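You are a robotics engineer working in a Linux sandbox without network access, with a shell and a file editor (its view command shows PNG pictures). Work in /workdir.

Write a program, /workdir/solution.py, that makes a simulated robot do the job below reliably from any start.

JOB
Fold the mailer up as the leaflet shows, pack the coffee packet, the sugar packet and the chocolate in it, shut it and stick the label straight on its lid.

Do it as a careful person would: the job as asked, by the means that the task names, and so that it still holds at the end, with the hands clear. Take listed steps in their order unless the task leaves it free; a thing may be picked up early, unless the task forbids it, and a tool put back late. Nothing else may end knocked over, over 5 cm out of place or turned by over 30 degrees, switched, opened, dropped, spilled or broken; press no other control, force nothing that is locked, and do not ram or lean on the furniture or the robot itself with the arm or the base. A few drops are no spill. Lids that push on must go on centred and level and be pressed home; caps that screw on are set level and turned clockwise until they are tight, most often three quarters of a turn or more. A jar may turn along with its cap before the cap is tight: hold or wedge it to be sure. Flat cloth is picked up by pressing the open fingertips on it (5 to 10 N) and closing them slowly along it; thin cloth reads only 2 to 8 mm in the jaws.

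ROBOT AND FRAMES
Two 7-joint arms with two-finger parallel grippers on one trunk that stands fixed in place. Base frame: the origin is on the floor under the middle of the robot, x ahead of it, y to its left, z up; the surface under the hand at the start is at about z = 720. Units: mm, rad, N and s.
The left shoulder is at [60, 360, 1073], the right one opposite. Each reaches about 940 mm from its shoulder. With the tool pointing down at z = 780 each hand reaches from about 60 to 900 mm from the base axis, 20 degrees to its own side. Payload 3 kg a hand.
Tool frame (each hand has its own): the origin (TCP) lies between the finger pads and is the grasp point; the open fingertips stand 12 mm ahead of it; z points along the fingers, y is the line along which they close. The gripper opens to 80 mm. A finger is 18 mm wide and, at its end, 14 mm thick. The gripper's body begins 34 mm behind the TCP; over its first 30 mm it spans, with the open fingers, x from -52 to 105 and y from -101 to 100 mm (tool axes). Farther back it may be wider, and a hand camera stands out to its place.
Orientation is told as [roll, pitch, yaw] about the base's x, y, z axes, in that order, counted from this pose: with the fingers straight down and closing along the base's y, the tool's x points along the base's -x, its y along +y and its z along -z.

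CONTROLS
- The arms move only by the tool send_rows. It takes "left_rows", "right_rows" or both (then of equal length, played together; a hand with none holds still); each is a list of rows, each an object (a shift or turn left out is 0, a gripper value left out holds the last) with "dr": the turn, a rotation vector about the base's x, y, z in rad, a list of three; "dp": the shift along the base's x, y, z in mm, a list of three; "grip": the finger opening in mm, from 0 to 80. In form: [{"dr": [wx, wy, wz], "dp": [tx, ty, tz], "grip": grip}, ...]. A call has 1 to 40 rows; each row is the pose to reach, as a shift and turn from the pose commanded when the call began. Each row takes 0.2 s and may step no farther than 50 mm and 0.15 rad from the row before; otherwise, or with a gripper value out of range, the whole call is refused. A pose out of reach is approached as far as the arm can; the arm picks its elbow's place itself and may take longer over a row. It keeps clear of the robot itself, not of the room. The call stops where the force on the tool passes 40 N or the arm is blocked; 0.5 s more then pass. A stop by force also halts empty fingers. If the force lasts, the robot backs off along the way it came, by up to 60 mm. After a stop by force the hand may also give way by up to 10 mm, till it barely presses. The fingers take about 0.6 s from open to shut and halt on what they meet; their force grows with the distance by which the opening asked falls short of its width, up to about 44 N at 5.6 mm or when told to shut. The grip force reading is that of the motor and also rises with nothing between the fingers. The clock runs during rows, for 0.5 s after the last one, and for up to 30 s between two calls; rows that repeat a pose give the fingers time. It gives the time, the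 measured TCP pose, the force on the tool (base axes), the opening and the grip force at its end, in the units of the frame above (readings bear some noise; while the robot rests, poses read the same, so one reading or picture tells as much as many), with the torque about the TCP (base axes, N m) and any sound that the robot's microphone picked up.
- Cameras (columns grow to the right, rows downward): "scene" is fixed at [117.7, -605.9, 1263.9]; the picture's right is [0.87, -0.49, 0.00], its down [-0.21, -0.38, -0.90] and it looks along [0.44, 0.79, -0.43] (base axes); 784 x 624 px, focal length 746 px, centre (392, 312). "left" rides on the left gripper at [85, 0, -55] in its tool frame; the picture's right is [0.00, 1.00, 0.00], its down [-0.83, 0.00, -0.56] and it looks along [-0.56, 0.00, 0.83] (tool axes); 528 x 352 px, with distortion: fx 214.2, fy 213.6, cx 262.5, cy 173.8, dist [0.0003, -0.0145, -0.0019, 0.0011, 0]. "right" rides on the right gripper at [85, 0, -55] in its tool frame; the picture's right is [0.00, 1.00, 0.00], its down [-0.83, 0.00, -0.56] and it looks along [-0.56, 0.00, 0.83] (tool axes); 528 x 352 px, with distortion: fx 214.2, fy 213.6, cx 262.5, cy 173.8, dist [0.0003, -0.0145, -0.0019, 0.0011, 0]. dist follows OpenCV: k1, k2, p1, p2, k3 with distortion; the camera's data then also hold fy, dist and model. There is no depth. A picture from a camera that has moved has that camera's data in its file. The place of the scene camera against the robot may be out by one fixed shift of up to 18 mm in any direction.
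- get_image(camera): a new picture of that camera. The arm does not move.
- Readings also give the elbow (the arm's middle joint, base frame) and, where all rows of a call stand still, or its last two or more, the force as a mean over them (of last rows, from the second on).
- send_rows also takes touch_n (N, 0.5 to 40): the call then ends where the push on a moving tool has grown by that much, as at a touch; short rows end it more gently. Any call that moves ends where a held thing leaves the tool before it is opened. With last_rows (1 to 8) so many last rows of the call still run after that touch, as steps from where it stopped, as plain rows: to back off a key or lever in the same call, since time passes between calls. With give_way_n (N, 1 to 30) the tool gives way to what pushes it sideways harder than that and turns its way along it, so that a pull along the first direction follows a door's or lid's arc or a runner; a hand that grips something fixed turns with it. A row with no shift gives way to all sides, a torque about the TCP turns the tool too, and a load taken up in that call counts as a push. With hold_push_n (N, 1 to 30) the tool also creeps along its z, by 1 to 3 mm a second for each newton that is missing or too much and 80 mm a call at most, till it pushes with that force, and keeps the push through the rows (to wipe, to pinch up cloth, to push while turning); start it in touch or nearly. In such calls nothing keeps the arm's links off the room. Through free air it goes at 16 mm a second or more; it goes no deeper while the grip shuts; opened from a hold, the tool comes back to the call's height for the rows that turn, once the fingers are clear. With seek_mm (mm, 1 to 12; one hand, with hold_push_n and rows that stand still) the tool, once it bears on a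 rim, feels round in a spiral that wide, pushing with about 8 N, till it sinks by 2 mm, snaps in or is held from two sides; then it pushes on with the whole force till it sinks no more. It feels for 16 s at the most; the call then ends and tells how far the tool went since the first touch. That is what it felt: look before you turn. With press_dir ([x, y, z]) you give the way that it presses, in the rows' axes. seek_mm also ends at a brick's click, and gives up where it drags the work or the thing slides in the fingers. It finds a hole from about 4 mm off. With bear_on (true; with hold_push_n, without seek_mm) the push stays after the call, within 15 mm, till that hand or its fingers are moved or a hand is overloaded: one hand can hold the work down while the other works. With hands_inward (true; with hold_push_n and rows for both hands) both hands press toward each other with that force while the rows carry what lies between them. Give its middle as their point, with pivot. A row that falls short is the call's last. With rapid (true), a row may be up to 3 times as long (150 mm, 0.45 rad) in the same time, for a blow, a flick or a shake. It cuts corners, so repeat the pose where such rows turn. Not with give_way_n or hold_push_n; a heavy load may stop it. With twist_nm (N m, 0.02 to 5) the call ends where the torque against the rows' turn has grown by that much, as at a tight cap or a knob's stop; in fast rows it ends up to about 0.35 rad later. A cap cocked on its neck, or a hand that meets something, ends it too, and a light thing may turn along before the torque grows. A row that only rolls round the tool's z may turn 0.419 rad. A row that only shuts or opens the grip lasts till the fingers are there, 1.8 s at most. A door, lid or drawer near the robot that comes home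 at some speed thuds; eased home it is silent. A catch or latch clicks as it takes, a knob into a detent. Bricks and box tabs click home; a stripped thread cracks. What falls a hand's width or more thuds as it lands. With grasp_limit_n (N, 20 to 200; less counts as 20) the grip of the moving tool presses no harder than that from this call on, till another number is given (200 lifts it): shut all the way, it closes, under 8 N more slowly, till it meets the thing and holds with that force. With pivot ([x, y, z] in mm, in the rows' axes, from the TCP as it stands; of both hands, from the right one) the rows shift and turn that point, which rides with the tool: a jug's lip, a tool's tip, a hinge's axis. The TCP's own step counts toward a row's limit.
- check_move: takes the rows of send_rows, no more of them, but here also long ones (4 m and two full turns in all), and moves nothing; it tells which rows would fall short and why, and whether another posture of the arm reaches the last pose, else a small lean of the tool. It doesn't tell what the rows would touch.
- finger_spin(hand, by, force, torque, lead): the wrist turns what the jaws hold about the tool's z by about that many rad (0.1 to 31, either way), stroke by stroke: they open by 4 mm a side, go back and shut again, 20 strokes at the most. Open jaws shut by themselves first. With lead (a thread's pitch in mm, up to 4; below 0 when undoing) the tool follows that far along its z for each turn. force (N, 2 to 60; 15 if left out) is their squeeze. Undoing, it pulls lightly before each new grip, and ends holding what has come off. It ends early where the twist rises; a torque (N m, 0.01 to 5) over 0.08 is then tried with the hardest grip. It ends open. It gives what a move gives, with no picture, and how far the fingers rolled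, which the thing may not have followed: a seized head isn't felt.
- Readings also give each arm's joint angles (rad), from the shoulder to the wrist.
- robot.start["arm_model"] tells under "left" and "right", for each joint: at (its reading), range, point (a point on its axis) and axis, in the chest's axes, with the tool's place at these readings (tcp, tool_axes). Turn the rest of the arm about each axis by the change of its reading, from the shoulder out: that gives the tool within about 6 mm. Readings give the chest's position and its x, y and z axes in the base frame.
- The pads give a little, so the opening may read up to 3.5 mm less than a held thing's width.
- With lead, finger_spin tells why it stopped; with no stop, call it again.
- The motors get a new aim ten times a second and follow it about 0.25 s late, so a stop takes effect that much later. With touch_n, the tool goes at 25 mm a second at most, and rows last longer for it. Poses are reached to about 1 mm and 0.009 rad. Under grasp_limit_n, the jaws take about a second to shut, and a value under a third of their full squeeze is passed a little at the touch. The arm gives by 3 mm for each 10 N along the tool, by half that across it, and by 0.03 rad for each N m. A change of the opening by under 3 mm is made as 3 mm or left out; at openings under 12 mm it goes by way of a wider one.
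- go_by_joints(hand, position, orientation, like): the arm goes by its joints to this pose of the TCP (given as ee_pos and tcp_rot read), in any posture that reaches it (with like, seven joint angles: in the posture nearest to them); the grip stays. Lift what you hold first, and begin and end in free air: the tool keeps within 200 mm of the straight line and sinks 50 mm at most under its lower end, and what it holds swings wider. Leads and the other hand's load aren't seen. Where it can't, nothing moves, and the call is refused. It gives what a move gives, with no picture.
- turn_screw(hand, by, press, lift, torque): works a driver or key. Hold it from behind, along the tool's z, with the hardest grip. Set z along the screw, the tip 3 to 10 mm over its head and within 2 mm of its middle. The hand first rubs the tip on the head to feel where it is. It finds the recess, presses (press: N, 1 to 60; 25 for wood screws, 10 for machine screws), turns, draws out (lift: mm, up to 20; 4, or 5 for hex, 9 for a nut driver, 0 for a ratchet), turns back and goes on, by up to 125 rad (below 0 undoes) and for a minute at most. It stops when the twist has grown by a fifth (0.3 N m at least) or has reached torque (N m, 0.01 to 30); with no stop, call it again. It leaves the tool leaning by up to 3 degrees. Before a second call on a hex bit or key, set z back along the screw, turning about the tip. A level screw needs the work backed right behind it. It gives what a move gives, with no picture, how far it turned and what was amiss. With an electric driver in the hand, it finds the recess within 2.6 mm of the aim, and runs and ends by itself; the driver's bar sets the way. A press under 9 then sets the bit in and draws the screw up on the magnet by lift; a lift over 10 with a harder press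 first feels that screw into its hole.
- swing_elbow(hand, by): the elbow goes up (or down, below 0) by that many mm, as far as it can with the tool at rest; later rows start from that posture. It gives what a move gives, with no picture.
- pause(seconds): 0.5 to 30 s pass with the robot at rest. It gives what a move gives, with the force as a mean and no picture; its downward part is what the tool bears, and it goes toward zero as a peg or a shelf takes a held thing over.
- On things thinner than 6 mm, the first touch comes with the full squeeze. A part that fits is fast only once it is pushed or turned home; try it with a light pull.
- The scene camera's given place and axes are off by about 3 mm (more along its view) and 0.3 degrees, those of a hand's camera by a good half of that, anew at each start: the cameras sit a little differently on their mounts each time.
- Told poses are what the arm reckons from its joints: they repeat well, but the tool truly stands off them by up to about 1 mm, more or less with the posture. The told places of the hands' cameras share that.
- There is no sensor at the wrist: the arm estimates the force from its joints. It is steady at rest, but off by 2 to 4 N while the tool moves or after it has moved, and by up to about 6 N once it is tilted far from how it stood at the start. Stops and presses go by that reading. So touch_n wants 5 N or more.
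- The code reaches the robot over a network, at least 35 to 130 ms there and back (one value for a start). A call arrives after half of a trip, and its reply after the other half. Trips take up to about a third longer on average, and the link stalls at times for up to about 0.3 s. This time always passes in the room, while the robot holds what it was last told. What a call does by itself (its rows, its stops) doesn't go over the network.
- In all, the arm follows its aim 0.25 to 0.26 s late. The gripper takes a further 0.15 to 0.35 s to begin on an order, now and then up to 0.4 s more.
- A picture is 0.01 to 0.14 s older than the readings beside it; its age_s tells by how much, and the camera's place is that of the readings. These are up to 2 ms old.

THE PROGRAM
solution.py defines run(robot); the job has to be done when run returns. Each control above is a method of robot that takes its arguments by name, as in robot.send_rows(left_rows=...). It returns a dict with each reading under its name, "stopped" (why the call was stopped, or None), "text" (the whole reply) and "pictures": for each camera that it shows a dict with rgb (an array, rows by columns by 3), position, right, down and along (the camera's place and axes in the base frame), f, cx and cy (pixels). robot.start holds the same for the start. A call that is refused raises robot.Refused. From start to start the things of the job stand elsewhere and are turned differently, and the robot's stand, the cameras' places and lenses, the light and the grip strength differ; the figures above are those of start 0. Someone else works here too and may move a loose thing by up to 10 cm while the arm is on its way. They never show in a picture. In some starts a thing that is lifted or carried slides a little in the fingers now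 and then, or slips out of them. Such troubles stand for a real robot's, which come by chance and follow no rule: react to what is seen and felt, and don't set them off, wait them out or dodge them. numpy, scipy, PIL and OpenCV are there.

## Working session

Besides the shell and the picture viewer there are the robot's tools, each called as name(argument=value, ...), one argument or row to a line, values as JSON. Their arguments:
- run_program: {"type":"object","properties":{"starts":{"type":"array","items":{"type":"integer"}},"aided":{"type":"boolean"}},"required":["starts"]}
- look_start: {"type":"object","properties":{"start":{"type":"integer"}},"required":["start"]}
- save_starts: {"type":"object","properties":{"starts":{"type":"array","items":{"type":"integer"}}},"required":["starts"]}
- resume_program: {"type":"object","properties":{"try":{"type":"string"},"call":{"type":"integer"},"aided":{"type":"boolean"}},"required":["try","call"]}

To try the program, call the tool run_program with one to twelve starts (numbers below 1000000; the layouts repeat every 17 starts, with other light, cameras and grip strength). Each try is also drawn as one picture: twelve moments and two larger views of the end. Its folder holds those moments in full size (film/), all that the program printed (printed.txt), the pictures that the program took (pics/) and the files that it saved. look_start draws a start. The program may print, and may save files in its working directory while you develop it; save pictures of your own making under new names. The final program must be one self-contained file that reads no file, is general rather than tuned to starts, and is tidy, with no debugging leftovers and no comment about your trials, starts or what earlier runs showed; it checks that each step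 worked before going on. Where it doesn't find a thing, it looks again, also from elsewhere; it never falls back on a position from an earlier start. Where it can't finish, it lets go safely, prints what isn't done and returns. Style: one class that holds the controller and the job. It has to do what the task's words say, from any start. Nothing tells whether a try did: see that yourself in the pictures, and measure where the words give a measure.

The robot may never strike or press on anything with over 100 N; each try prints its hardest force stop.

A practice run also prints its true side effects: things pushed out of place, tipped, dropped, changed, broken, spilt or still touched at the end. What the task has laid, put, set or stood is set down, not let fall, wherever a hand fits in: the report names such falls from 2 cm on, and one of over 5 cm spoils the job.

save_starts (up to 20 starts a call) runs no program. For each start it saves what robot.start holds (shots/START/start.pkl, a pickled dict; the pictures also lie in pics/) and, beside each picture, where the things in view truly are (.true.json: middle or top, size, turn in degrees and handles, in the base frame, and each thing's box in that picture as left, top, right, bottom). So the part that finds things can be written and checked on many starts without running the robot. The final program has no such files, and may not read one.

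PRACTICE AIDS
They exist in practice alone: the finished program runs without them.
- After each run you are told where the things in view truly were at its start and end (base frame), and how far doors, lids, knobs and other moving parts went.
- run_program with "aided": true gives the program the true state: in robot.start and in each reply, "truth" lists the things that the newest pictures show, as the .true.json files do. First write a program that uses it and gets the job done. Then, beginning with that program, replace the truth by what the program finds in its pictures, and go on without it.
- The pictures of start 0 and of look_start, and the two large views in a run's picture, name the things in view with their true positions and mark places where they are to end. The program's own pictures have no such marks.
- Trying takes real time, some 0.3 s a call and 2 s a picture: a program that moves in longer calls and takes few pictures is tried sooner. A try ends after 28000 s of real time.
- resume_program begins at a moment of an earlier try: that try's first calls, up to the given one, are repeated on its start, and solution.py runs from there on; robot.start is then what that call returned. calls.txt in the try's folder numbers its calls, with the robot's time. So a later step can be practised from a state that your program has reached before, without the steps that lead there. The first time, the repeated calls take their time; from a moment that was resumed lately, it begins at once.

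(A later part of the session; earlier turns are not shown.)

```bash
cd /workdir/fin; head -c 29000 d_job.py
```

```text
class MailerJob:
    """The robot's controller and the steps of the job. A step that goes wrong raises RuntimeError."""

    def __init__(self, robot):
        self.robot = robot
        self.state = robot.start
        self.arms = robot.start.get('arm_model')
        self.aim = {hand: self.pose(hand) for hand in HANDS}
        self.mounting = {hand: np.zeros(6) for hand in HANDS}
        self.loaded = set()  # hands that grip or press the mailer
        self.holder = None  # the hand that keeps it still while the other works
        self.carrier = None  # the hand that carries a packet
        self.place = np.array([450.0, 0, -90])  # the mailer's x, y and yaw
        self.shape = dict.fromkeys([*PANELS, 'lift'], 0)  # the angles of its creases
        self.edge = None  # x of the table's front edge
        self.obstacles = []

    # ------------------------------------------------------------ controller

    def pose(self, hand):
        axes = Rotation.from_euler('xyz', self.state[f'{hand}_tcp_rot']).as_matrix() @ DOWN
        return np.array(self.state[f'{hand}_ee_pos'], float), axes, self.width(hand)

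    def width(self, hand):
        return self.state[f'{hand}_gripper_width']

    def support(self, hand):
        return self.state[f'{hand}_contact_force'][2]

    def in_base(self, hand, pose, place=None):
        frame = on_table(self.place if place is None else place)
        position, axes, opening = mirrored(pose, hand)
        return placed(position, frame), frame[0] @ axes, opening

    def row(self, hand, pose):
        position, axes, _ = self.aim[hand]
        row = {'dp': (pose[0] - position).tolist(), 'dr': Rotation.from_matrix(pose[1] @ axes.T).as_rotvec().tolist()}
        return row if pose[2] is None else {**row, 'grip': float(pose[2])}

    def send(self, paths, **options):
        """Play lists of base-frame poses, one a row. A loaded hand keeps its aim, and so its push."""
        moving = list(paths)
        paths = {**{hand: [opened(self.aim[hand], None)] for hand in self.loaded}, **paths}
        count = max(map(len, paths.values()))
        for first in range(0, count, 40):
            part = {hand: (path + path[-1:] * count)[first:min(count, first + 40)] for hand, path in paths.items()}
            rows = {f'{hand}_rows': [self.row(hand, pose) for pose in part[hand]] for hand in part}
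            self.state = self.robot.send_rows(**rows, **options)
            self.aim.update({hand: part[hand][-1] for hand in part})
            stopped, short = self.state['stopped'], 'out of reach' in self.state['text']
            if stopped or short:
                break
        missed = max(np.linalg.norm(self.pose(hand)[0] - paths[hand][-1][0]) for hand in moving)
        for hand in paths:
            if hand not in self.loaded or stopped:
                self.aim[hand] = self.pose(hand)
        if stopped and 'as much as' not in stopped:
            raise RuntimeError(stopped)
        if short and missed > 15:
            raise RuntimeError('a pose is out of reach')

    def rows_through(self, hand, poses, step):
        rows = [self.aim[hand]]
        for pose in poses:
            rows += rows_between(hand, rows[-1], pose, step)
        return rows[1:]

    def travel(self, hand, *poses, step=45, **options):
        """Go through poses of the base frame, by at most `step` mm a row."""
        self.send({hand: self.rows_through(hand, poses, step)}, **options)

    def travel_both(self, **poses):
        self.send({hand: self.rows_through(hand, poses[hand], 45) for hand in poses})

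    def move(self, hand, *poses, **options):
        """Go through poses of the mailer frame."""
        self.travel(hand, *[self.in_base(hand, pose) for pose in poses], **options)

    def outlook(self, hand):
        """Where a free hand waits, with its camera on the mailer."""
        return self.in_base(hand, VIEW, (max(self.place[0], 430), self.place[1], -90))

    def withdraw(self, hand, *poses):
        """Go through poses of the mailer frame and on to the outlook."""
        self.travel(hand, *[self.in_base(hand, pose) for pose in poses], self.outlook(hand))

    def grip(self, hand, opening, **options):
        self.travel(hand, *[opened(self.aim[hand], opening)] * 3, **options)

    def seize(self, hand, name, thinnest, thickest, force=200):
        """Shut the jaws and make sure that the thing is between them."""
        self.grip(hand, 0, grasp_limit_n=force)
        if not thinnest <= self.width(hand) <= thickest:
            raise RuntimeError(f'the jaws missed the {name}')

    def wait(self, seconds):
        self.send({hand: [opened(self.aim[hand], None)] * int(5 * seconds) for hand in HANDS})

    def tidy_arm(self, hand):
        """Bring the arm into a posture with room in every joint, the tool staying where it is."""
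        position, axes, _ = self.aim[hand]
        now = np.array(self.state[f'{hand}_joint angles'])
        change = posture(self.arms[hand], hand, position - self.state['chest position'], axes, now) - now
        orientation = Rotation.from_matrix(axes @ DOWN).as_euler('xyz')
        for share in np.linspace(0, 1, int(np.abs(change).max() / 0.6 + 0.6) + 1)[1:]:
            try:
                self.state = self.robot.go_by_joints(hand=hand, position=position.tolist(), orientation=orientation.tolist(),
                                                     like=(now + share * change).tolist())
            except self.robot.Refused:
                break
            self.aim[hand] = self.pose(hand)

    def approach(self, hand, far, near, pose):
        """Reach a pose by way of two others, the last stretch slowly."""
        self.move(hand, far)
        self.tidy_arm(hand)
        self.move(hand, near)
        self.move(hand, pose, step=15)

    def bear(self, hand, force):
        """Push a hand down until it presses that much harder, and leave it loaded."""
        wanted = self.support(hand) + force
        self.loaded.add(hand)
        for _ in range(5):
            missing = wanted - self.support(hand)
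            if missing < 3:
                break
            self.travel(hand, opened(shifted(self.aim[hand], 0, 0, -min(5, missing / 3)), None), step=2)

    def press(self, hand, x, y, axes, opening=80, force=10):
        """Hold the flat card down with the fingertips."""
        pose = np.array([x, y, 10.0]), axes, opening
        self.move(hand, shifted(pose, 0, 0, 80), shifted(pose, 0, 0, 16))
        self.move(hand, pose, step=2, touch_n=8)
        self.bear(hand, force)

    def release(self, hand, *way):
        """Open a loaded hand, lift it and go on through poses of the mailer frame to the outlook."""
        self.grip(hand, max(50, self.width(hand)))
        self.travel(hand, opened(shifted(self.aim[hand], 0, 0, 65), None))
        self.loaded.discard(hand)
        self.holder = None if self.holder == hand else self.holder
        self.aim[hand] = self.pose(hand)
        self.withdraw(hand, *way)

    def back_off(self, hand):
        """Set down what the hand carries, let go and leave for the outlook."""
        self.loaded.discard(hand)
        self.aim[hand] = self.pose(hand)
        if self.carrier == hand and self.width(hand) > 20:
            drop = self.aim[hand][0][2] - TABLE - 20
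            self.travel(hand, opened(shifted(self.aim[hand], 0, 0, -drop), None), step=5, touch_n=8)
        self.carrier = None if self.carrier == hand else self.carrier
        self.holder = None if self.holder == hand else self.holder
        if self.aim[hand][0][2] < TABLE + 280:
            self.grip(hand, min(80, self.width(hand) + 25))
            clear = opened(backed(self.aim[hand], 50), None)
            self.travel(hand, clear, shifted(clear, 0, 0, max(0, TABLE + 300 - clear[0][2])), step=15)
        self.withdraw(hand)

    def attempt(self, step, check, *arguments):
        """Do a step until its check passes, three times at most."""
        for tries_left in (2, 1, 0):
            try:
                step(*arguments)
                trouble = 'it did not stay as it should'
            except RuntimeError as error:
                trouble = str(error)
                for hand in sorted(HANDS, key=lambda hand: hand == self.holder):
                    if hand != self.holder or self.width(hand) < 0.8:
                        self.back_off(hand)
            if check(*arguments):
                return
            if not tries_left:
                raise RuntimeError(trouble)

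    # ------------------------------------------------------------ looking

    def picture(self, hand):
        return remounted(prepared(self.robot.get_image(camera=hand)['pictures'][hand]), self.mounting[hand])

    def look(self, guess, hands=None):
        """Find the mailer from the outlooks. `guess` gives (expected angle, spread) for the creases that may have moved."""
        hands = hands or [hand for hand in HANDS if hand not in self.loaded]
        for offset in (None, (-30, 0, 40), (50, 0, 20)):
            for hand in hands:
                if offset:
                    self.travel(hand, shifted(self.outlook(hand), *offset))
                self.tidy_arm(hand)
            pictures = [self.picture(hand) for hand in hands]
            fit = fit_mailer(pictures, self.place, self.shape, guess, *((10, 2) if self.holder else (35, 6)))
            if fit[1] < 0.7 and not self.holder:
                fit = max(fit, fit_mailer(pictures, self.place, self.shape, guess, 150, 44), key=lambda fit: fit[0])
            if fit[1] > 0.45:
                self.place, self.shape = fit[2:]
                return pictures
        raise RuntimeError('the mailer is not to be seen')

    def near(self, spread, *names):
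        """A guess that these creases are much as they were."""
        return {name: (self.shape[name], spread) for name in names}

    def find(self, name):
        """Middle of the top and yaw of a packet or the label, looked for from where the hand is and then from elsewhere."""
        hand, levels, clarity = ('right', [FEEDER], 0.45) if name == 'label' else ('left', [BOARD, 0], 0.3)
        for offset in (None, (0, 0, 30), (-100, 0, 30), (-50, -150 * -SIDE[hand], 30), (120, 0, 30)):
            if offset:
                self.travel(hand, shifted(self.aim[hand], 0, 0, max(0, TABLE + 300 - self.aim[hand][0][2])),
                            shifted(SURVEY[hand], *offset))
            picture = self.picture(hand)
            fit = max((fit_block(picture, name, SIZES[name], level) for level in levels), key=lambda fit: fit[0])
            if fit[0] > clarity:
                return fit[1:]
        raise RuntimeError(f'the {name} is not to be seen')

    def home_in(self, hand, name, hover):
        """Follow a thing until it is where the hand hovers; `hover` gives that pose for its middle and yaw."""
        self.travel(hand, SURVEY[hand])
        middle, yaw = self.find(name)
        for _ in range(4):
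            self.travel(hand, hover(middle, yaw))
            self.tidy_arm(hand)
            last, (middle, yaw) = middle, self.find(name)
            if np.linalg.norm(middle - last) < 15:
                return middle, yaw
        raise RuntimeError(f'the {name} does not keep still')

    def survey(self):
        """Find the mailer, the cameras' true mounting, the table's edge and what stands in the way."""
        self.travel_both(**{hand: [SURVEY[hand]] for hand in HANDS})
        views = [(hand, self.picture(hand)) for hand in HANDS]
        self.place = search_places([picture for _, picture in views], self.place, self.shape, 150, 50)
        packets = np.array([self.find(name)[0][:2] for name in PACKETS])
        label, yaw = self.find('label')
        row = np.linalg.svd(packets - packets.mean(0))[2][0]
        yaw = wrapped(yaw + 90, 180) - 90
        self.obstacles = [((*packets.mean(0), np.degrees(np.arctan2(row[1], row[0]))), (280, 150, 30)),
                          ((*(label + turn(yaw * Z) @ (14 * Y))[:2], yaw), (120, 145, FEEDER + 1)),
                          ((600, right_end(views[1][1], label[1] - 110) - 500, 0), (1200, 1000, 90))]
        self.travel_both(**{hand: [self.outlook(hand)] for hand in HANDS})
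        pictures = self.look({})
        self.edge = front_edge(pictures)
        self.mounting = mounting_errors(views + list(zip(HANDS, pictures)), self.place)
        self.look({})

    # ------------------------------------------------------------ moving and holding the mailer

    def best_place(self, points, places, home):
        """The place that leaves these points room, as near to a home place as may be."""
        places = np.array(places, float)
        costs = np.abs(places - home) @ (0.1, 0.04, 0.5)
        best, best_score = None, -np.inf
        for k in np.argsort(costs):
            if ROOM - costs[k] < best_score:
                break
            score = min(ROOM, clearance(points, places[k], self.obstacles)) - costs[k]
            if score > best_score:
                best, best_score = places[k], score
        return best

    def station(self, points):
        """A place for the mailer that is handy for both arms and leaves these points room."""
        nearest = max(400, self.edge + 90)
        places = [(x, y, yaw) for x in np.arange(nearest, max(nearest, 480) + 1, 10) for y in range(-160, 161, 10)
                  for yaw in range(-105, -74, 5) if np.hypot(x - 130, 285 - abs(y)) > 320]
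        return self.best_place(points, places, (470, self.place[1] / 2, -90))

    def ear_room(self, hand):
        poses = sweep(lambda ear: behind_back_ear(ear, 85), -24, 100, 25) + sweep(behind_front_ear, -14, 40, 25)
        return low_points({**self.shape, **UPRIGHT}, **{hand: poses + [backed(poses[0], 60)]})

    def flap_room(self, hand):
        poses = [under_flap(24), shifted(under_flap(20), 55, 0, 30), shifted(under_flap(35), 70, 0, 25), under_flap(50)]
        return low_points({**self.shape, **UPRIGHT}, **{hand: poses})

    def drag_to_edge(self):
        """Slide the flat blank under both hands until its front wall overhangs the table."""
        points = low_points({}, left=[shifted(under_wing(20), 60, 0, 10)] + sweep(under_wing, 20, 60),
                            right=[upright(238, 10, 14)])
        x = self.edge + 91.5
        goal = self.best_place(points, [(x, y, -90) for y in range(-130, 131, 10)], (x, self.place[1], -90))
        for _ in range(9):
            if np.all(np.abs(goal - self.place) < (3, 8, 1.5)):
                return
            for hand in HANDS:
                self.press(hand, 160, 30, leaning(), opening=0, force=0)
            for hand in HANDS:
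                self.bear(hand, 9)
            way = 1.05 * (goal - self.place)
            length = np.linalg.norm(way[:2]) + 2.8 * abs(way[2])
            shares = np.linspace(0, min(1, 200 / length), int(min(200, length) / 6) + 2)[1:]
            self.send({hand: [self.in_base(hand, upright(160, 30, self.aim[hand][0][2] - TABLE, 0, 0), self.place + share * way)
                              for share in shares] for hand in HANDS})
            self.place = self.place + shares[-1] * way / 1.05
            self.loaded.clear()
            self.travel_both(**{hand: [shifted(self.aim[hand], 0, 0, 60), self.outlook(hand)] for hand in HANDS})
            self.look({})
        raise RuntimeError('the blank does not follow the hands')

    def take_front_wall(self, hand, station):
        """Grip the front wall as it stands, raise it and bring the base down under it at a station."""
        tilt, wall, lift, start = self.shape['base'], self.shape['front'], self.shape['lift'], self.place
        slope = max(tilt + wall, 72)
        pose = on_front_wall(tilt, wall, lift)[0], on_front_wall(0, slope)[1], 70
        self.approach(hand, shifted(pose, 0, 0, 70), shifted(pose, 0, 0, 60), pose)
        self.seize(hand, 'front wall', 0.8, 7)

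        def lowering(share):
            pose = on_front_wall(tilt * share, 90 + (slope - tilt - 90) * share, np.interp(share, (0, 0.3, 1), (5, 2, lift)))
            return self.in_base(hand, pose, start + (station - start) * np.interp(share, (0, 0.65), (1, 0)))
        self.travel(hand, *map(lowering, np.linspace(1, 0, 25)))
        self.place = station
        self.shape.update(UPRIGHT)

    def hold(self, hand, points, station=None):
        """Have a hand hold the mailer down by its front wall, where these points have room."""
        if station is None:
            station = self.station(points)
            enough = min(ROOM, clearance(points, station, self.obstacles)) - 5
            if self.holder and clearance(points, self.place, self.obstacles) > enough:
                station = self.place
        if not self.holder:
            self.take_front_wall(hand, station)
        elif self.holder != hand:
            pose = on_front_wall(opening=50)
            self.approach(hand, shifted(pose, 110, 0, 110), shifted(pose, 10, 0, 60), pose)
            self.seize(hand, 'front wall', 0.8, 7)
            self.loaded.add(hand)
            self.release(self.holder, shifted(pose, 150, 0, 130))
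        self.holder = hand
        self.loaded.add(hand)
        self.move(hand, on_front_wall(lift=5), step=15)
        self.place = station
        self.move(hand, on_front_wall(lift=5), step=15)
        self.move(hand, on_front_wall(lift=-8), step=2, touch_n=6)
        self.bear(hand, 13)
        self.withdraw(OTHER[hand])

    def steady(self, hand):
        """Have a hand keep the box still by its side wall."""
        if self.holder == hand:
            return
        pose = on_side_wall(50)
        self.approach(hand, shifted(pose, 110, -20, 130), shifted(pose, 0, -15, 50), pose)
        self.seize(hand, 'side wall', 5, 15, force=20)
        self.loaded.add(hand)
        if self.holder:
            self.let_go_of_side_wall()
        self.holder = hand

    def let_go_of_side_wall(self):
        hand, self.holder = self.holder, None
        self.grip(hand, 50)
        self.loaded.discard(hand)
        self.withdraw(hand, shifted(on_side_wall(50), 0, -15, 50), shifted(on_side_wall(50), 150, -10, 130))

    # ------------------------------------------------------------ front and back walls

    def get_under_wing(self):
        """Rock the blank on the table's edge, so that the lid rises and comes down on the left fingers."""
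        self.drag_to_edge()
        start = under_wing(20)
        self.move('left', (np.array([260, 200, 200]), pointing((-0.8, 0, -0.6), -Y), 0), shifted(start, 70, 0, 90))
        self.move('right', upright(0, -138, 130, -90), upright(0, -138, 26, -90))
        self.move('right', upright(0, -138, 15 - 0.5 * (129 + self.edge - self.place[0]), -90), step=3)
        self.move('left', shifted(start, 60, 0, 10))
        self.move('left', start, step=15)
        self.move('right', upright(0, -138, 30, -90), step=3)
        self.move('right', upright(0, -138, 90, -90))
        self.press('right', 0, 0, leaning(0, -17, -90))
        self.move('left', *sweep(under_wing, 20, 100, 5))
        self.wait(10)
        self.move('left', *sweep(under_wing, 100, 45, 5))
        self.release('right')
        self.look({'back': (40, 40), 'lid': (3, 8), 'left wing': (8, 10)}, ['right'])
        if self.shape['back'] < 30:
            raise RuntimeError('the fingers missed the lid')

    def raise_back_wall(self):
        """Lift lid and back wall past upright, then crease the wall with the other hand."""
        if self.shape['back'] < 30:
            self.get_under_wing()
        else:
            start = under_wing(self.shape['back'] - 12)
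            self.approach('left', shifted(start, 120, 15, 60), shifted(start, 70, 10, 20), start)
        bent = {'back': (132, 15), 'lid': (5, 10), 'left wing': (8, 10), 'left back ear': (-5, 10), 'right back ear': (-3, 10)}
        self.press('right', 238, 10, leaning())
        self.move('left', *sweep(under_wing, self.shape['back'] - 5, 137, 5))
        self.release('right')
        self.look(bent, ['right'])
        start = behind_back_wall(125)
        self.move('right', shifted(start, 130, 30, 90), shifted(start, 0, 15, 60), start)
        self.move('right', behind_back_wall(152), step=2)
        self.loaded.add('right')
        self.wait(15)
        self.move('right', start, step=4)
        self.loaded.discard('right')
        self.withdraw('right', shifted(start, 0, 15, 60), shifted(start, 190, 0, 90))
        self.look(bent, ['right'])
        self.press('right', 238, 10, leaning())
        self.withdraw('left', *sweep(under_wing, 137, 72, 5), shifted(under_wing(72), 120, 15, 60))
        self.release('right')
        self.shape['back'] = 88

    def back_wall_stands(self):
        self.look({**self.near(50, 'back'), **self.near(10, 'lid', 'left wing', 'left back ear', 'right back ear')})
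        return self.shape['back'] > 70

    def tip_blank(self):
        """Push the lid over until the blank lies on it and the front wall stands in the air."""
        start = self.shape['back'] - self.shape['base'] + 0.7 * self.shape['lid'] + 15
        self.move('left', shifted(before_lid(start), 20, 0, 55), before_lid(start))
        self.withdraw('left', *sweep(before_lid, start, 18, 4), upright(150, 250, 300, 0, 0))

    def blank_is_tipped(self):
        tipped = self.shape['back'] - 16
        self.shape.update({'left back ear': -2, 'right back ear': -5})
        self.look({'base': (tipped, 25), 'back': (tipped, 25), 'lift': (1, 3), 'lid': (0, 8)})
        return self.shape['base'] > 45

    def raise_front_wall(self):
        self.hold('right', self.ear_room('left'))

    def front_wall_stands(self):
        if self.holder:
            self.look({'back': (72, 25), **self.near(8, 'lid', 'left wing', 'left back ear', 'right back ear')})
        else:
            self.look({**self.near(90, 'base'), **self.near(25, 'back'), 'front': (30, 50), 'lift': (1, 3)})
        return self.holder is not None

    # ------------------------------------------------------------ ears

    def prepare(self, hand, points):
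        """Let the other hand hold the mailer where this one has room, and look at it."""
        self.hold(OTHER[hand], points)
        self.look({**self.near(12, 'back'), **self.near(6, 'lid', f'{hand} wing', f'{hand} back ear', f'{hand} front ear')})

    def turn_wing_back(self, hand):
        """Bend a wing out of the way of the work in front of it."""
        self.prepare(hand, self.ear_room(hand))
        back, wing = self.shape['back'], min(0, self.shape[f'{hand} wing'])
        pose = on_wing(back, wing, 80)
        self.approach(hand, shifted(backed(pose, 60), 40, 0, 20), backed(pose, 60), pose)
        self.grip(hand, 5)
        self.move(hand, *sweep(lambda b: on_wing(b, wing), back, 86, 4), *sweep(lambda w: on_wing(86, w), wing, -100))
        self.wait(8)
        self.move(hand, *sweep(lambda w: on_wing(86, w), -100, -56))
        self.grip(hand, 40)
        clear = backed(on_wing(86, -56, 40), 60)
        self.withdraw(hand, clear, shifted(clear, 80, -60, 30))

    def wing_is_back(self, hand):
        self.look({'back': (80, 20), 'lid': (0, 8), f'{hand} wing': (-40, 50), **self.near(8, f'{hand} back ear')})
        return self.shape[f'{hand} wing'] < -35

    def fold_ears(self, hand):
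        """Push the back ear and the front ear well past square, so that they spring back to about square."""
        for name, behind in ((f'{hand} back ear', lambda ear: behind_back_ear(ear, self.shape['back'])),
                             (f'{hand} front ear', behind_front_ear)):
            if self.shape[name] < EAR_ANGLE:
                first = self.shape[name] - 16
                near = backed(behind(first), 65)
                self.approach(hand, shifted(near, 40, 0, 60), near, behind(first))
                self.move(hand, *sweep(behind, first, 145))
                self.wait(10)
                self.move(hand, *sweep(behind, 145, 68), shifted(behind(68), 40, -10, 90))
        self.withdraw(hand)

    def ears_are_folded(self, hand):
        ears = {f'{hand} back ear': (60, 70), f'{hand} front ear': (60, 70)}
        self.look({'back': (76, 18), 'lid': (0, 6), **ears})
        return min(self.shape[name] for name in ears) > EAR_ANGLE

    # ------------------------------------------------------------ side walls

    def raise_flap(self, hand):
        """Tilt the mailer back so that the flat side flap comes down on the fingers, and crease the flap."""
        holder = OTHER[hand]
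        self.prepare(hand, self.flap_room(hand))
        lift = max(-2, self.pose(holder)[0][2] - TABLE - on_front_wall()[0][2])
        self.move(holder, *sweep(lambda tilt: on_front_wall(tilt, lift=lift), 0, 30, 4.5))
        tip = spot({'base': 30, 'lift': lift}, 'base', (248, -36, -1.5))
        pose = from_side(tip[0], tip[2] - 22, 58, 0, -14, -30)
        self.move(hand, shifted(pose, 60, 0, 120), shifted(pose, 40, 0, 30))
        self.move(hand, shifted(pose, 40, 0, 5), pose, step=15)
        self.move(holder, *sweep(lambda tilt: on_front_wall(tilt, lift=lift + 1), 30, 0, 4.5))
        self.bear(holder, 15)
        self.move(hand, *sweep(under_flap, 24, 98, 6))
        self.wait(3)
        self.withdraw(hand, *sweep(under_flap, 98, 35, 6), shifted(under_flap(35), 70, 0, 30), shifted(under_flap(35), 70, 0, 150))

    def flap_is_up(self, hand):
        self.look({f'{hand} outer wall': (36, 40), f'{hand} wall top': (4, 8), f'{hand} inner wall': (2, 6),
                   **self.near(15, 'back'), **self.near(6, 'lid', f'{hand} back ear', f'{hand} front ear')})
        return self.shape[f'{hand} outer wall'] > 28

    def stand_back_wall_up(self, hand):
        first = self.shape['back'] - 12
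        self.withdraw(hand, shifted(behind_tuck(first), 200, 0, 50), behind_tuck(first), *sweep(behind_tuck, first, 88, 4),
                      *[behind_tuck(88)] * 2, *sweep(behind_tuck, 88, 72, 6), shifted(behind_tuck(72), 0, 0, 50),
                      shifted(behind_tuck(72), 220, -80, 50))

    def back_wall_is_square(self, hand):
        self.look({'back': (82, 14), 'lid': (0, 6), **self.near(8, f'{hand} outer wall', f'{hand} back ear')})
        return self.shape['back'] > 83

    def roll_side_wall(self, hand):
        """Roll the flap over the ears, pinch it flat and press it down until its tabs click."""
        first = self.shape[f'{hand} outer wall'] - 11
        self.approach(hand, shifted(under_flap(first), 70, 0, 150), shifted(under_flap(first), 60, 0, 20), under_flap(first))
        self.move(hand, *sweep(under_flap, first, 88, 6))
        self.move(hand, from_side(118, 115, 50, 0, 0), *sweep(over_side_wall, 0, 60, 5),
                  *sweep(lambda pitch: astride_side_wall(110.5, 62, pitch, 54), 52, 90, 5.5),
                  *sweep(lambda z: astride_side_wall(110.5, z, 90, np.interp(z, (36, 62), (42, 54))), 62, 36, 4))
        self.loaded.add(hand)
        for _ in range(3):
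            self.move(hand, *[astride_side_wall(110, 36, pitch, 28) for pitch in (92, 94, 96)], grasp_limit_n=200)
            self.move(hand, *[astride_side_wall(109.5, 36, 96, 18, 0)] * 5)
            for pitch in (90, 84, 80):
                self.move(hand, *[astride_side_wall(109.5, 36, pitch, max(10, self.width(hand) - 2), 0)] * 2)
                if self.width(hand) < 12:
                    break
            if self.width(hand) < 12:
                break
            self.grip(hand, 28)
        for z in (36, 33, 30, 28, 26, 24):
            self.move(hand, *[opened(astride_side_wall(109.3, z, 90, 10), None)] * 2, grasp_limit_n=20)
            if 'click' in self.state['text'] or self.support(hand) > 27:
                break
        eased = opened(astride_side_wall(109.3, 35, 90, 10), None)
        self.move(hand, eased, eased)
        self.release(hand, shifted(eased, 100, 0, 110))

    def side_wall_is_locked(self, hand):
        self.shape.update({f'{hand} wall top': 80, f'{hand} inner wall': 99, f'{hand} back ear': 90, f'{hand} front ear': 90})
        self.look({'back': (88, 6), 'lid': (0, 6), f'{hand} outer wall': (80, 30)})
        return self.shape[f'{hand} outer wall'] > 84

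    def fold_side_wall(self, hand):
        self.attempt(self.raise_flap, self.flap_is_up, hand)
        if self.shape['back'] < 85:
            self.attempt(self.stand_back_wall_up, self.back_wall_is_square, hand)
        self.attempt(self.roll_side_wall, self.side_wall_is_locked, hand)
        self.shape[f'{hand} outer wall'] = 90

    def leave_open_box(self):
        """Put the box in front of both arms and let go of it."""
        points = low_points(self.shape)
        self.hold('right', points, self.best_place(points, [(470, y, -90) for y in range(-100, 101, 10)], (470, 0, -90)))
        self.release('right', shifted(on_front_wall(opening=50), 150, 0, 130))
        self.look(self.near(6, 'back', 'lid', 'left wing', 'right wing'))

    # ------------------------------------------------------------ packing

    def pack(self, name):
        (_, width, height), (x, lean) = SIZES[name
```

```bash
cd /workdir/fin; tail -c +29001 d_job.py
```

```text
], PACKETS[name]
        reach = TIP + height - 8.5  # from the TCP down to the packet's underside

        def gripping(middle, yaw, up=70, opening=80):
            along = turn(wrapped(yaw - 163, 180) * Z + 163 * Z) @ X
            return middle + 8 * along + (reach - height + up) * Z, pointing(-Z, along), opening
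        found = self.home_in('left', name, gripping)
        self.travel('left', *[gripping(*found, 22, width + 12)] * 3)
        self.travel('left', gripping(*found, 0, width + 12), step=5, touch_n=8)
        self.seize('left', name, width - 6, width + 4, force=20)
        self.carrier = 'left'
        self.travel('left', gripping(*found, 110, None))
        z = 8 + reach * cos(lean) + width / 2 * sin(abs(lean)) if lean else 43.5
        pose = np.array([x + reach * sin(lean), -4, z]), leaning(lean, 0, -90), None
        self.move('left', (np.array([310, -20, 140]), pose[1], None))
        self.look(self.near(6, 'back', 'lid'), ['right'])
        self.move('left', shifted(pose, 0, -8, 125 - z), shifted(pose, 0, 0, 50))
        self.move('left', pose, step=5, touch_n=8)
        self.grip('left', width + 5)
        self.carrier = None
        self.move('left', opened(shifted(pose, 0, -8, 125 - z), width + 5))

    def is_packed(self, name):
        self.move('left', upright(0, -25, 160, -90))
        picture = self.picture('left')
        self.move('left', upright(310, -20, 170, -90))
        inside = placed(box_points([(-96, 96), (-65, 65), (22, 22)], 3), on_table(self.place))
        share = sample(likeness(picture, name), project(picture, inside)[None]).mean()
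        return share * 192 * 130 > 0.3 * SIZES[name][0] * SIZES[name][1]

    # ------------------------------------------------------------ shutting

    def fold_wing(self, hand):
        self.steady(OTHER[hand])
        first = self.shape[f'{hand} wing'] - 13
        start = behind_wing(first)
        self.approach(hand, shifted(start, 110, -60, 110), shifted(start, 20, 10, 70), start)
        self.move(hand, *sweep(behind_wing, first, 148))
        self.wait(10)
        self.withdraw(hand, *sweep(behind_wing, 148, 65), shifted(behind_wing(65), 60, -30, 70))

    def wing_is_in(self, hand):
        self.look({f'{hand} wing': (30, 90), 'back': (90, 4), 'lid': (0, 10)})
        return self.shape[f'{hand} wing'] > 78

    def fold_tuck(self):
        self.steady('left')
        lid, first = self.shape['lid'] + self.shape['back'] - 90, max(0, self.shape['tuck'])
        pose = on_tuck(first, lid, 50)
        self.approach('right', shifted(backed(pose, 60), 160, -60, 0), backed(pose, 60), pose)
        self.seize('right', 'tuck flap', 0.8, 7)
        self.move('right', *sweep(lambda tuck: on_tuck(tuck, np.interp(tuck, (first, 100), (lid, -10))), first, 114, 7))
        self.wait(8)
        self.move('right', *sweep(lambda tuck: on_tuck(tuck, np.interp(tuck, (70, 114), (0, -10))), 114, 70, 7))
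        self.grip('right', 40)
        self.move('right', backed(on_tuck(70, 0, 40), 55))
        self.let_go_of_side_wall()

    def tuck_is_bent(self):
        self.look({'tuck': (45, 55), 'back': (90, 4), 'lid': (0, 12)}, ['left'])
        return self.shape['tuck'] > 50

    def swing_lid_down(self):
        """Take the lid by the tuck's crease, bend the tuck in and lead it down behind the front wall."""
        lid, tuck = self.shape['lid'] + self.shape['back'] - 90, self.shape['tuck']
        bending = [(0, tuck - 8, 48, -25, 20), (6, 95, 42, -25, 8), (10, 112, 38, -28, 0)]
        pressing = [(0, 68, 23, 46), (4, 70, 10, 80), (10, 88, 0, 80)]
        start = astride_tuck(lid, *blend(bending, 0))
        self.move('right', backed(start, 50))
        self.move('right', start, step=15)
        self.move('right', *[astride_tuck(lid, *blend(bending, k)) for k in range(11)],
                  *sweep(lambda angle: astride_tuck(angle, 112, 38, np.interp(angle, (0, 68), (-28, -45))), lid, 68, 4),
                  *[on_lid(*blend(pressing, k)) for k in range(11)])

    def close_lid(self):
        if self.shape['lid'] < 45:
            self.swing_lid_down()
        else:
            self.move('right', shifted(on_lid(88), 0, 0, 120), shifted(on_lid(self.shape['lid']), 0, 0, 10))
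        self.move('right', on_lid(92), step=1, touch_n=10)
        self.wait(8)
        self.move('right', shifted(on_lid(90), 0, 0, 30), step=10)
        self.withdraw('right', shifted(on_lid(90), 0, 0, 120))

    def lid_is_shut(self):
        self.shape.update({'back': 90, 'tuck': 90, 'left wing': 90, 'right wing': 90})
        self.look({'lid': (80, 14)})
        return self.shape['lid'] > 86

    def shut(self):
        self.withdraw('left')
        self.look(self.near(8, 'back', 'lid', 'left wing', 'right wing'))
        for hand in HANDS:
            self.attempt(self.fold_wing, self.wing_is_in, hand)
        self.attempt(self.fold_tuck, self.tuck_is_bent)
        self.attempt(self.close_lid, self.lid_is_shut)

    # ------------------------------------------------------------ labelling

    def peel_label(self):
        """Take the label by the end that stands out from the feeder and peel it off."""
        def at_label(middle, yaw, ahead=-105, up=95, opening=80):
            axes = turn(wrapped(yaw + 90, 180) * Z - 90 * Z)
            return middle + axes @ (0, ahead, up), axes @ LABEL_AXES, opening
        found = self.home_in('right', 'label', at_label)
        self.travel('right', *[at_label(*found, -88, 9, 30)] * 3)
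        self.travel('right', at_label(*found, -48, 9, 30), step=10)
        self.grip('right', 0, grasp_limit_n=200)
        self.travel('right', *[at_label(*found, ahead, up, 0) for ahead, up in ((-46, 27), (-38, 52), (-23, 82), (-23, 122))], step=5)

    def lay_label(self):
        """Set the label's far end on the lid, lower the rest and slide the jaws off it."""
        self.peel_label()
        self.look({}, ['left'])
        self.move('right', holding_label(52, up=50))
        self.move('right', holding_label(52, up=8), step=10)
        self.move('right', holding_label(52, up=-2), holding_label(40, 96), holding_label(28, 95), holding_label(16, 95),
                  holding_label(8, 94.5), step=4)
        loose = opened(shifted(holding_label(8, 94.5), *7 * LABEL_AXES[:, 1] * np.sign(LABEL_AXES[2, 1])), 14)
        self.move('right', *[loose] * 6)
        self.move('right', shifted(loose, 0, -30, 0), step=2)
        self.withdraw('right', shifted(loose, 0, -50, 80))

    def label_on_lid(self):
        """The label's X, Y and skew on the lid, if it lies there."""
        pictures = self.look({})
        clarity, middle, yaw = max((fit_block(picture, 'label', SIZES['label'], 76) for picture in pictures), key=lambda fit: fit[0])
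        axes, origin = on_table(self.place)
        x, y, _ = (middle - origin) @ axes
        return (x, y, wrapped(yaw - self.place[2], 180)) if clarity > 0.3 and abs(x) < 100 and abs(y) < 60 else None

    def stick_label(self):
        """Lay the label on the lid and dab it down from its far end to its near end."""
        self.attempt(self.lay_label, self.label_on_lid)
        x, y, skew = self.label_on_lid()
        for along in (45, 15, -15, -45):
            pose = upright(x, y + along, 76 + TIP, -90, 36)
            self.move('right', shifted(pose, 0, 0, 40), shifted(pose, 0, 0, 8))
            self.move('right', shifted(pose, 0, 0, -4), step=2, touch_n=6)
            self.move('right', shifted(pose, 0, 0, 15))
        self.withdraw('right', shifted(pose, 0, 0, 100))
        if abs(skew) > 8 or not self.lid_is_shut():
            raise RuntimeError('the label is askew or the lid has come up')

    # ------------------------------------------------------------ the job

    def raise_walls(self):
        self.attempt(self.tip_blank, self.blank_is_tipped)
        self.attempt(self.raise_front_wall, self.front_wall_stands)

    def turn_ears_in(self, hand):
        self.attempt(self.turn_wing_back, self.wing_is_back, hand)
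        self.attempt(self.fold_ears, self.ears_are_folded, hand)

    def steps(self):
        """(what it does, method, arguments) for each step in its order."""
        return [('find the things', self.survey),
                ('raise the back wall', self.attempt, self.raise_back_wall, self.back_wall_stands),
                ('raise the front wall', self.raise_walls),
                *[(f'turn the {hand} ears in', self.turn_ears_in, hand) for hand in HANDS],
                *[(f'fold the {hand} side wall', self.fold_side_wall, hand) for hand in HANDS[::-1]],
                ('set the box down', self.leave_open_box),
                *[(f'pack the {name}', self.attempt, self.pack, self.is_packed, name) for name in PACKETS],
                ('shut the lid', self.shut),
                ('stick the label on', self.stick_label)]

    def run(self):
        steps = self.steps()
        for k, (_, method, *arguments) in enumerate(steps):
            try:
                method(*arguments)
            except (RuntimeError, self.robot.Refused) as error:
                self.let_go()
                print(f'Stopped: {error}. Not done: {", ".join(step[0] for step in steps[k:])}.')
                return
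        print('The mailer is folded, packed, shut and labelled.')

    def let_go(self):
        for hand in sorted(HANDS, key=lambda hand: hand == self.holder):
            try:
                self.back_off(hand)
            except (RuntimeError, self.robot.Refused) as error:
                print(f'The {hand} hand could not get clear: {error}.')
```

```bash
cd /workdir/fin; cat z_dev.py; cat fake.py; ls /workdir /workdir/dev
```

```text
# ================================================================ development harness
import pickle, base64, traceback
np.set_printoptions(suppress=True, linewidth=220, precision=1)
TN = {n: 'mailer ' + {'front': 'front wall', 'back': 'back wall', 'tuck': 'tuck flap'}.get(n, n.replace('wing', 'lid wing')) for n in PANELS if n != 'base'}
MID = {'front': ((0, -69), (0, -105.2)), 'back': ((0, 69), (0, 105.6)), 'lid': ((0, 142), (0, 209.4)), 'tuck': ((0, 276.6), (0, 309.8))}
for _h, _s in SIDE.items():
    for _n, _p, _c in (('front ear', (105, -106.3), None), ('back ear', (105, 106.3), None), ('wing', (96.7, 207.8), None), ('outer wall', (108.3, 0), (145, 0)), ('wall top', (181.2, 0), (184.8, 0)), ('inner wall', (188.1, 0), (224.1, 0))):
        MID[_h + ' ' + _n] = ((_s * _p[0], _p[1]), _c and (_s * _c[0], _c[1]))
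def fit_truth(T, place, shape):
    from scipy.optimize import least_squares
    seen = {k: T[n]['now'] for k, n in TN.items() if n in T}
    free = [k for k in ['base', 'lift', 'back', 'lid', 'front'] + [h + n for h in HANDS for n in (' outer wall', ' wall top')] if k not in seen]
    if place is None: place = np.array([450., 0, -90])
    if len(seen) < 2: return None, seen, seen, 0
    x0 = np.r_[place, 0, [shape.get(k, 0) for k in free]]
    def res(x):
        F = panel_frames({**seen, **dict(zip(free, x[4:]))}); G = on_table(x[:3]); Rr = turn(x[3] * Y); r = []
        def w(p, f): return placed(placed((*p, 0), f) @ Rr.T, G)
        if 'mailer' in T: r += list(w((0, 0), F['base']) - T['mailer']['centre'] - 0.3 * Z)
        for k in seen:
            t = T[TN[k]]; r += list(w(MID[k][0], F[k]) - t['pivot'] - 0.3 * Z)
            if MID[k][1]: r += list(w(MID[k][1], F[k]) - t['centre'] - 0.3 * Z)
            r += list(60 * (G[0] @ Rr @ F[k][0] @ np.cross(PANELS[k][2], Z) - t['axis']))
        return np.r_[r, (x - x0) * 0.003]
    f = least_squares(res, x0, max_nfev=40); sd = np.sqrt(np.diag(np.linalg.inv(f.jac.T @ f.jac)))
    known = {**seen, **{k: v for k, v, e in zip(free, f.x[4:], sd[4:]) if e < 2.5}}
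    return f.x[:3], known, known, f.x[3]
SKIP = ('send', 'travel', 'move', 'approach', 'grip', 'wait', 'travel_both', 'withdraw', 'release', 'press', 'bear', 'seize'); STRICT = False
def short(n): return ''.join(w[0] for w in n.split()).upper() if ' ' in n else n
class Counting:
    def __init__(s, robot, calls, pics): s.r = robot; s.calls = calls; s.pics = pics; s.Refused = robot.Refused; s.start = robot.start
    def __getattr__(s, k):
        f = getattr(s.r, k)
        def g(**kw):
            out = f(**kw); s.calls += 1; return out
        return g
class Dev(MailerJob):
    KEEP = ('aim', 'loaded', 'place', 'shape', 'edge', 'obstacles', 'arms', 'true_shape', 'mounting', 'holder', 'carrier')
    def __init__(s, robot, saved=None):
        super().__init__(Counting(robot, saved['calls'] if saved else 0, 0)); s.true_shape = {}; s.log = []; s.marks = {}; s.first = 0; s.tag = ''; s.T = {}; s.P = {}
        s.aided = 'truth' in robot.start; s.out = open('dev.txt', 'w')
        if saved:
            s.__dict__.update(saved['state']); s.first = saved['step']
    def say(s, *a, loud=False):
        print(*a, file=s.out, flush=True)
        if loud: print(*a)
    def shot(s, c):
        r = s.robot.get_image(camera=c); p = r['pictures'][c]
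        if c != 'scene': s.P[c] = {**{k: v for k, v in p.items() if k != 'rgb'}, 'call': s.robot.calls, 'png': cv2.imencode('.png', p['rgb'])[1].tobytes()}
        for t in r.get('truth', ()): s.T[t['name']] = t
        return p
    def picture(s, h): return remounted(prepared(s.shot(h)), s.mounting[h])
    def record(s, kind, **kw):
        s.log.append(dict(kind=kind, tag=s.tag, poses={h: s.pose(h) for h in HANDS}, mounting=s.mounting, pics=s.P, T=s.T, call=s.robot.calls, **kw))
    def look(s, guess, hands=None):
        s.T = {}; s.P = {}; prior = s.place.copy(), dict(s.shape); name = traceback.extract_stack()[-2].name; pics = None
        try: pics = super().look(guess, hands); return pics
        finally:
            place, seen, roll = None, {}, 0
            if s.aided:
                s.shot('scene'); place, seen, _, roll = fit_truth(s.T, s.place, {**s.true_shape, **s.shape}); s.true_shape.update(seen)
            s.record('look', name=name, holder=s.holder, hands=list(s.P), guess=guess, place=prior[0], shape=prior[1], got=(s.place.copy(), dict(s.shape)), true_place=place, true_shape=dict(s.true_shape), seen=seen, roll=roll)
            st, w = agreement(pics, s.place, s.shape) if pics else (np.zeros(1), np.zeros(1)); q = np.sum((st > 0.35) * w) / (w.sum() + 20)
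            err = s.place - place if place is not None else np.zeros(3); d = {k: s.shape[k] - seen.get(k, s.shape[k]) for k in guess}
            bad = np.any(np.abs(err) > (3.5, 4.5, 1.3)) or any(abs(v) > 7 for v in d.values()) or q < 0.55
            s.say(' %s c%d' % (name[:14], s.robot.calls), s.place.round().astype(int), 'e%s' % err if s.aided else '', 'q%.2f' % q,
                  ' '.join('%s=%.0f' % (short(k), s.shape[k]) + ('(%.0f)' % seen[k] if abs(d[k]) > 2.5 else '') for k in guess if guess[k][1] > 10 or abs(d[k]) > 2.5), loud=bad)
    def find(s, name):
        s.T = {}; s.P = {}; m, yaw = super().find(name); s.record('thing', name=name, got=(m, yaw)); t = s.T.get(name)
        err = np.r_[m - t['centre'] - SIZES[name][2] / 2 * Z, wrapped(yaw - t['yaw'], 180)] if t else np.zeros(4)
        s.say(' find', name, m, 'e%s' % err, loud=np.abs(err).max() > 9); return m, yaw
    def label_on_lid(s):
        r = super().label_on_lid(); s.say(' label', r and np.array(r), loud=True); return r
    def survey(s):
        super().survey(); s.say(' edge', s.edge, 'end', s.obstacles[2][0][1] + 500, 'mount', *s.mounting.values())
    def attempt(s, step, check, *a):
        def loud_step(*a):
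            try: step(*a)
            except RuntimeError as e:
                s.say('  TROUBLE c%d' % s.robot.calls, str(e)[:110], [(f.name, f.lineno) for f in traceback.extract_tb(e.__traceback__) if f.name not in SKIP][1:], loud=True)
                if STRICT: raise KeyError(str(e))
                raise
        def loud_check(*a):
            r = check(*a)
            if not r:
                s.say('  CHECK c%d' % s.robot.calls, check.__name__, a, loud=True)
                if STRICT: raise KeyError('check')
            return r
        super().attempt(loud_step, loud_check, *a)
    def send(s, paths, **kw):
        for h, path in paths.items():
            prev = s.aim[h][0]; g = s.width(h)
            for p, R, gg in path:
                g = g if gg is None else gg; P = hand_points((p, R, g), 300); z = P[:, 2] - TABLE
                if z[:40].min() < 2 or (z[40:].min() < 2 and np.linalg.norm(p - prev) > 3.3 and not kw and h not in s.loaded and p[2] < prev[2]): raise RuntimeError('GUARD %s %s %.1f' % (h, p, z.min()))
                prev = p
        for h, path in paths.items():
            if abs(lean_and_yaw(path[-1][1], h)[3] - lean_and_yaw(s.aim[h][1], h)[3]) > 200: print('   SPIN', h)
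        from scipy.spatial import cKDTree
        n = max(map(len, paths.values())); gap = 99
        for k in range(n):
            q = [opened(paths[h][min(k, len(paths[h]) - 1)] if h in paths else s.aim[h], s.width(h)) for h in HANDS]
            if np.linalg.norm(q[0][0] - q[1][0]) < 420: gap = min(gap, cKDTree(hand_points(q[0], 12)).query(hand_points(q[1], 12), distance_upper_bound=30)[0].min())
        where = '%s:%d' % next((f.name, f.lineno) for f in traceback.extract_stack()[::-1] if f.name not in SKIP)
        if gap < 12: s.say('   HANDGAP %.0f' % gap, where, loud=gap < 4)
        try: super().send(paths, **kw)
        finally:
            s.log.append(dict(kind='move', where=where, call=s.robot.calls, hands=list(paths), place=None if s.place is None else s.place.copy(), **{k: v for k, v in s.state.items() if k not in ('pictures', 'truth', 'arm_model')}))
            for l in s.state['text'].split('\n'):
                if 'heard' in l: s.say('  ', l[:60], where, loud='click' not in l)
                if 'out of reach' in l: s.say('   SHORT', l[:5], l[l.find('can:') + 4:][:110], where, loud=True)
    def go(s, last=99):
        try:
            for k, (_, method, *a) in enumerate(s.steps()):
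                if s.first <= k <= last:
                    s.marks[k] = dict(step=k, calls=s.robot.calls, state=pickle.loads(pickle.dumps({a: getattr(s, a) for a in s.KEEP})))
                    s.tag = k; s.say('#%d c%d' % (k, s.robot.calls)); method(*a)
            s.marks[min(last, k) + 1] = dict(step=min(last, k) + 1, calls=s.robot.calls, state={a: getattr(s, a) for a in s.KEEP}); s.say('DONE', loud=True)
        except (RuntimeError, KeyError, s.robot.Refused) as e:
            s.say('FAIL #%s' % s.tag, str(e)[:150], [(f.name, f.lineno) for f in traceback.extract_tb(e.__traceback__) if f.name not in SKIP][1:], loud=True)
            s.T = {}; s.P = {}; [s.shot(c) for c in ('left', 'right', 'scene')]; s.record('fail')
            if not STRICT: s.let_go()
        finally:
            pickle.dump(s.log, open('log.pkl', 'wb')); pickle.dump(s.marks, open('marks.pkl', 'wb'))
# offline dry run with a fake robot: catches plain errors and prints clearance warnings
import sys,pickle,time; sys.path.insert(0,'/workdir/dev'); import cam
exec(open('/workdir/solution.py').read())
class Fake:
    class Refused(Exception): pass
    def __init__(s,n):
        s.start=cam.start(n); s.st=dict(s.start); s.T=cam.truth(n); s.rows=0
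    def send_rows(s,left_rows=None,right_rows=None,**kw):
        st=dict(s.st); st['stopped']=None; st['text']=''
        for h,rows in (('left',left_rows),('right',right_rows)):
            if rows:
                assert len(rows)<=40; p=np.zeros(3); r=Rotation.identity()
                for row in rows:
                    assert np.linalg.norm(row['dp']-p)<=50; q=Rotation.from_rotvec(row['dr']); assert (q*r.inv()).magnitude()<=0.15; p=np.array(row['dp']); r=q
                    if 'grip' in row: assert 0<=row['grip']<=80,row; st[h+'_gripper_width']=row['grip']
                st[h+'_ee_pos']=st[h+'_ee_pos']+p; st[h+'_tcp_rot']=(r*Rotation.from_euler('xyz',st[h+'_tcp_rot'])).as_euler('xyz'); n=len(rows)
        st['time']+=0.2*n+0.6; s.st=st; return st
    def go_by_joints(s,**kw): return s.st
class Dry(Dev):
    def look(s,guess,hands=None):
        s.shape.update({k:v[0] for k,v in guess.items()}); name=traceback.extract_stack()[-2].name
        for k in guess:
            for key,v in {'back_wall_stands':{'back':88},'flap_is_up':{'outer wall':46},'wing_is_back':{'wing':-52},'ears_are_folded':{'ear':86},'back_wall_is_square':{'back':86},'side_wall_is_locked':{'outer wall':90},'wing_is_in':{'wing':87},'tuck_is_bent':{'tuck':66},'lid_is_shut':{'lid':91}}.get(name,{}).items():
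                if k.endswith(key): s.shape[k]=v
    def find(s,name): t=s.robot.r.T[name]; return np.array(t['centre'])+SIZES[name][2]/2*Z,t['yaw']
    def survey(s): s.edge=340; s.place=np.array([431.5,-36,-90]); s.obstacles=[((600,-1100,0),(1200,1000,90))]; s.travel_both(**{h:[s.outlook(h)] for h in HANDS})
    def drag_to_edge(s): pass
    def bear(s,h,f): s.loaded.add(h)
    def seize(s,h,*a,**k): s.grip(h,3)
    def width(s,h): return max(3,super().width(h))
    def shot(s,c): return s.robot.start['pictures'][c]
    def is_packed(s,n): super().is_packed(n); return True
    def label_on_lid(s): return 19,0,0
import os; os.chdir('/tmp'); t=time.time(); D=Dry(Fake(int(sys.argv[1]))); D.go(); print(time.time()-t,D.state['time'],D.robot.calls)
/workdir:
dev
fin
pics
runs
shots
solution.py
start0
view

/workdir/dev:
base.py
cam.py
clr.py
d_job_old.txt
data.py
e024.py
e1.py
ev.py
ev2.py
geo.py
kin.py
lib.py
log1.pkl
mk.sh
model.py
mont.py
moves.py
opt.py
opt1.py
opt2.py
s1.py
s2.py
s3.py
s4.py
s5.py
s6.py
s7.py
t1.py
t2.py
t3.py
tail.sh
```

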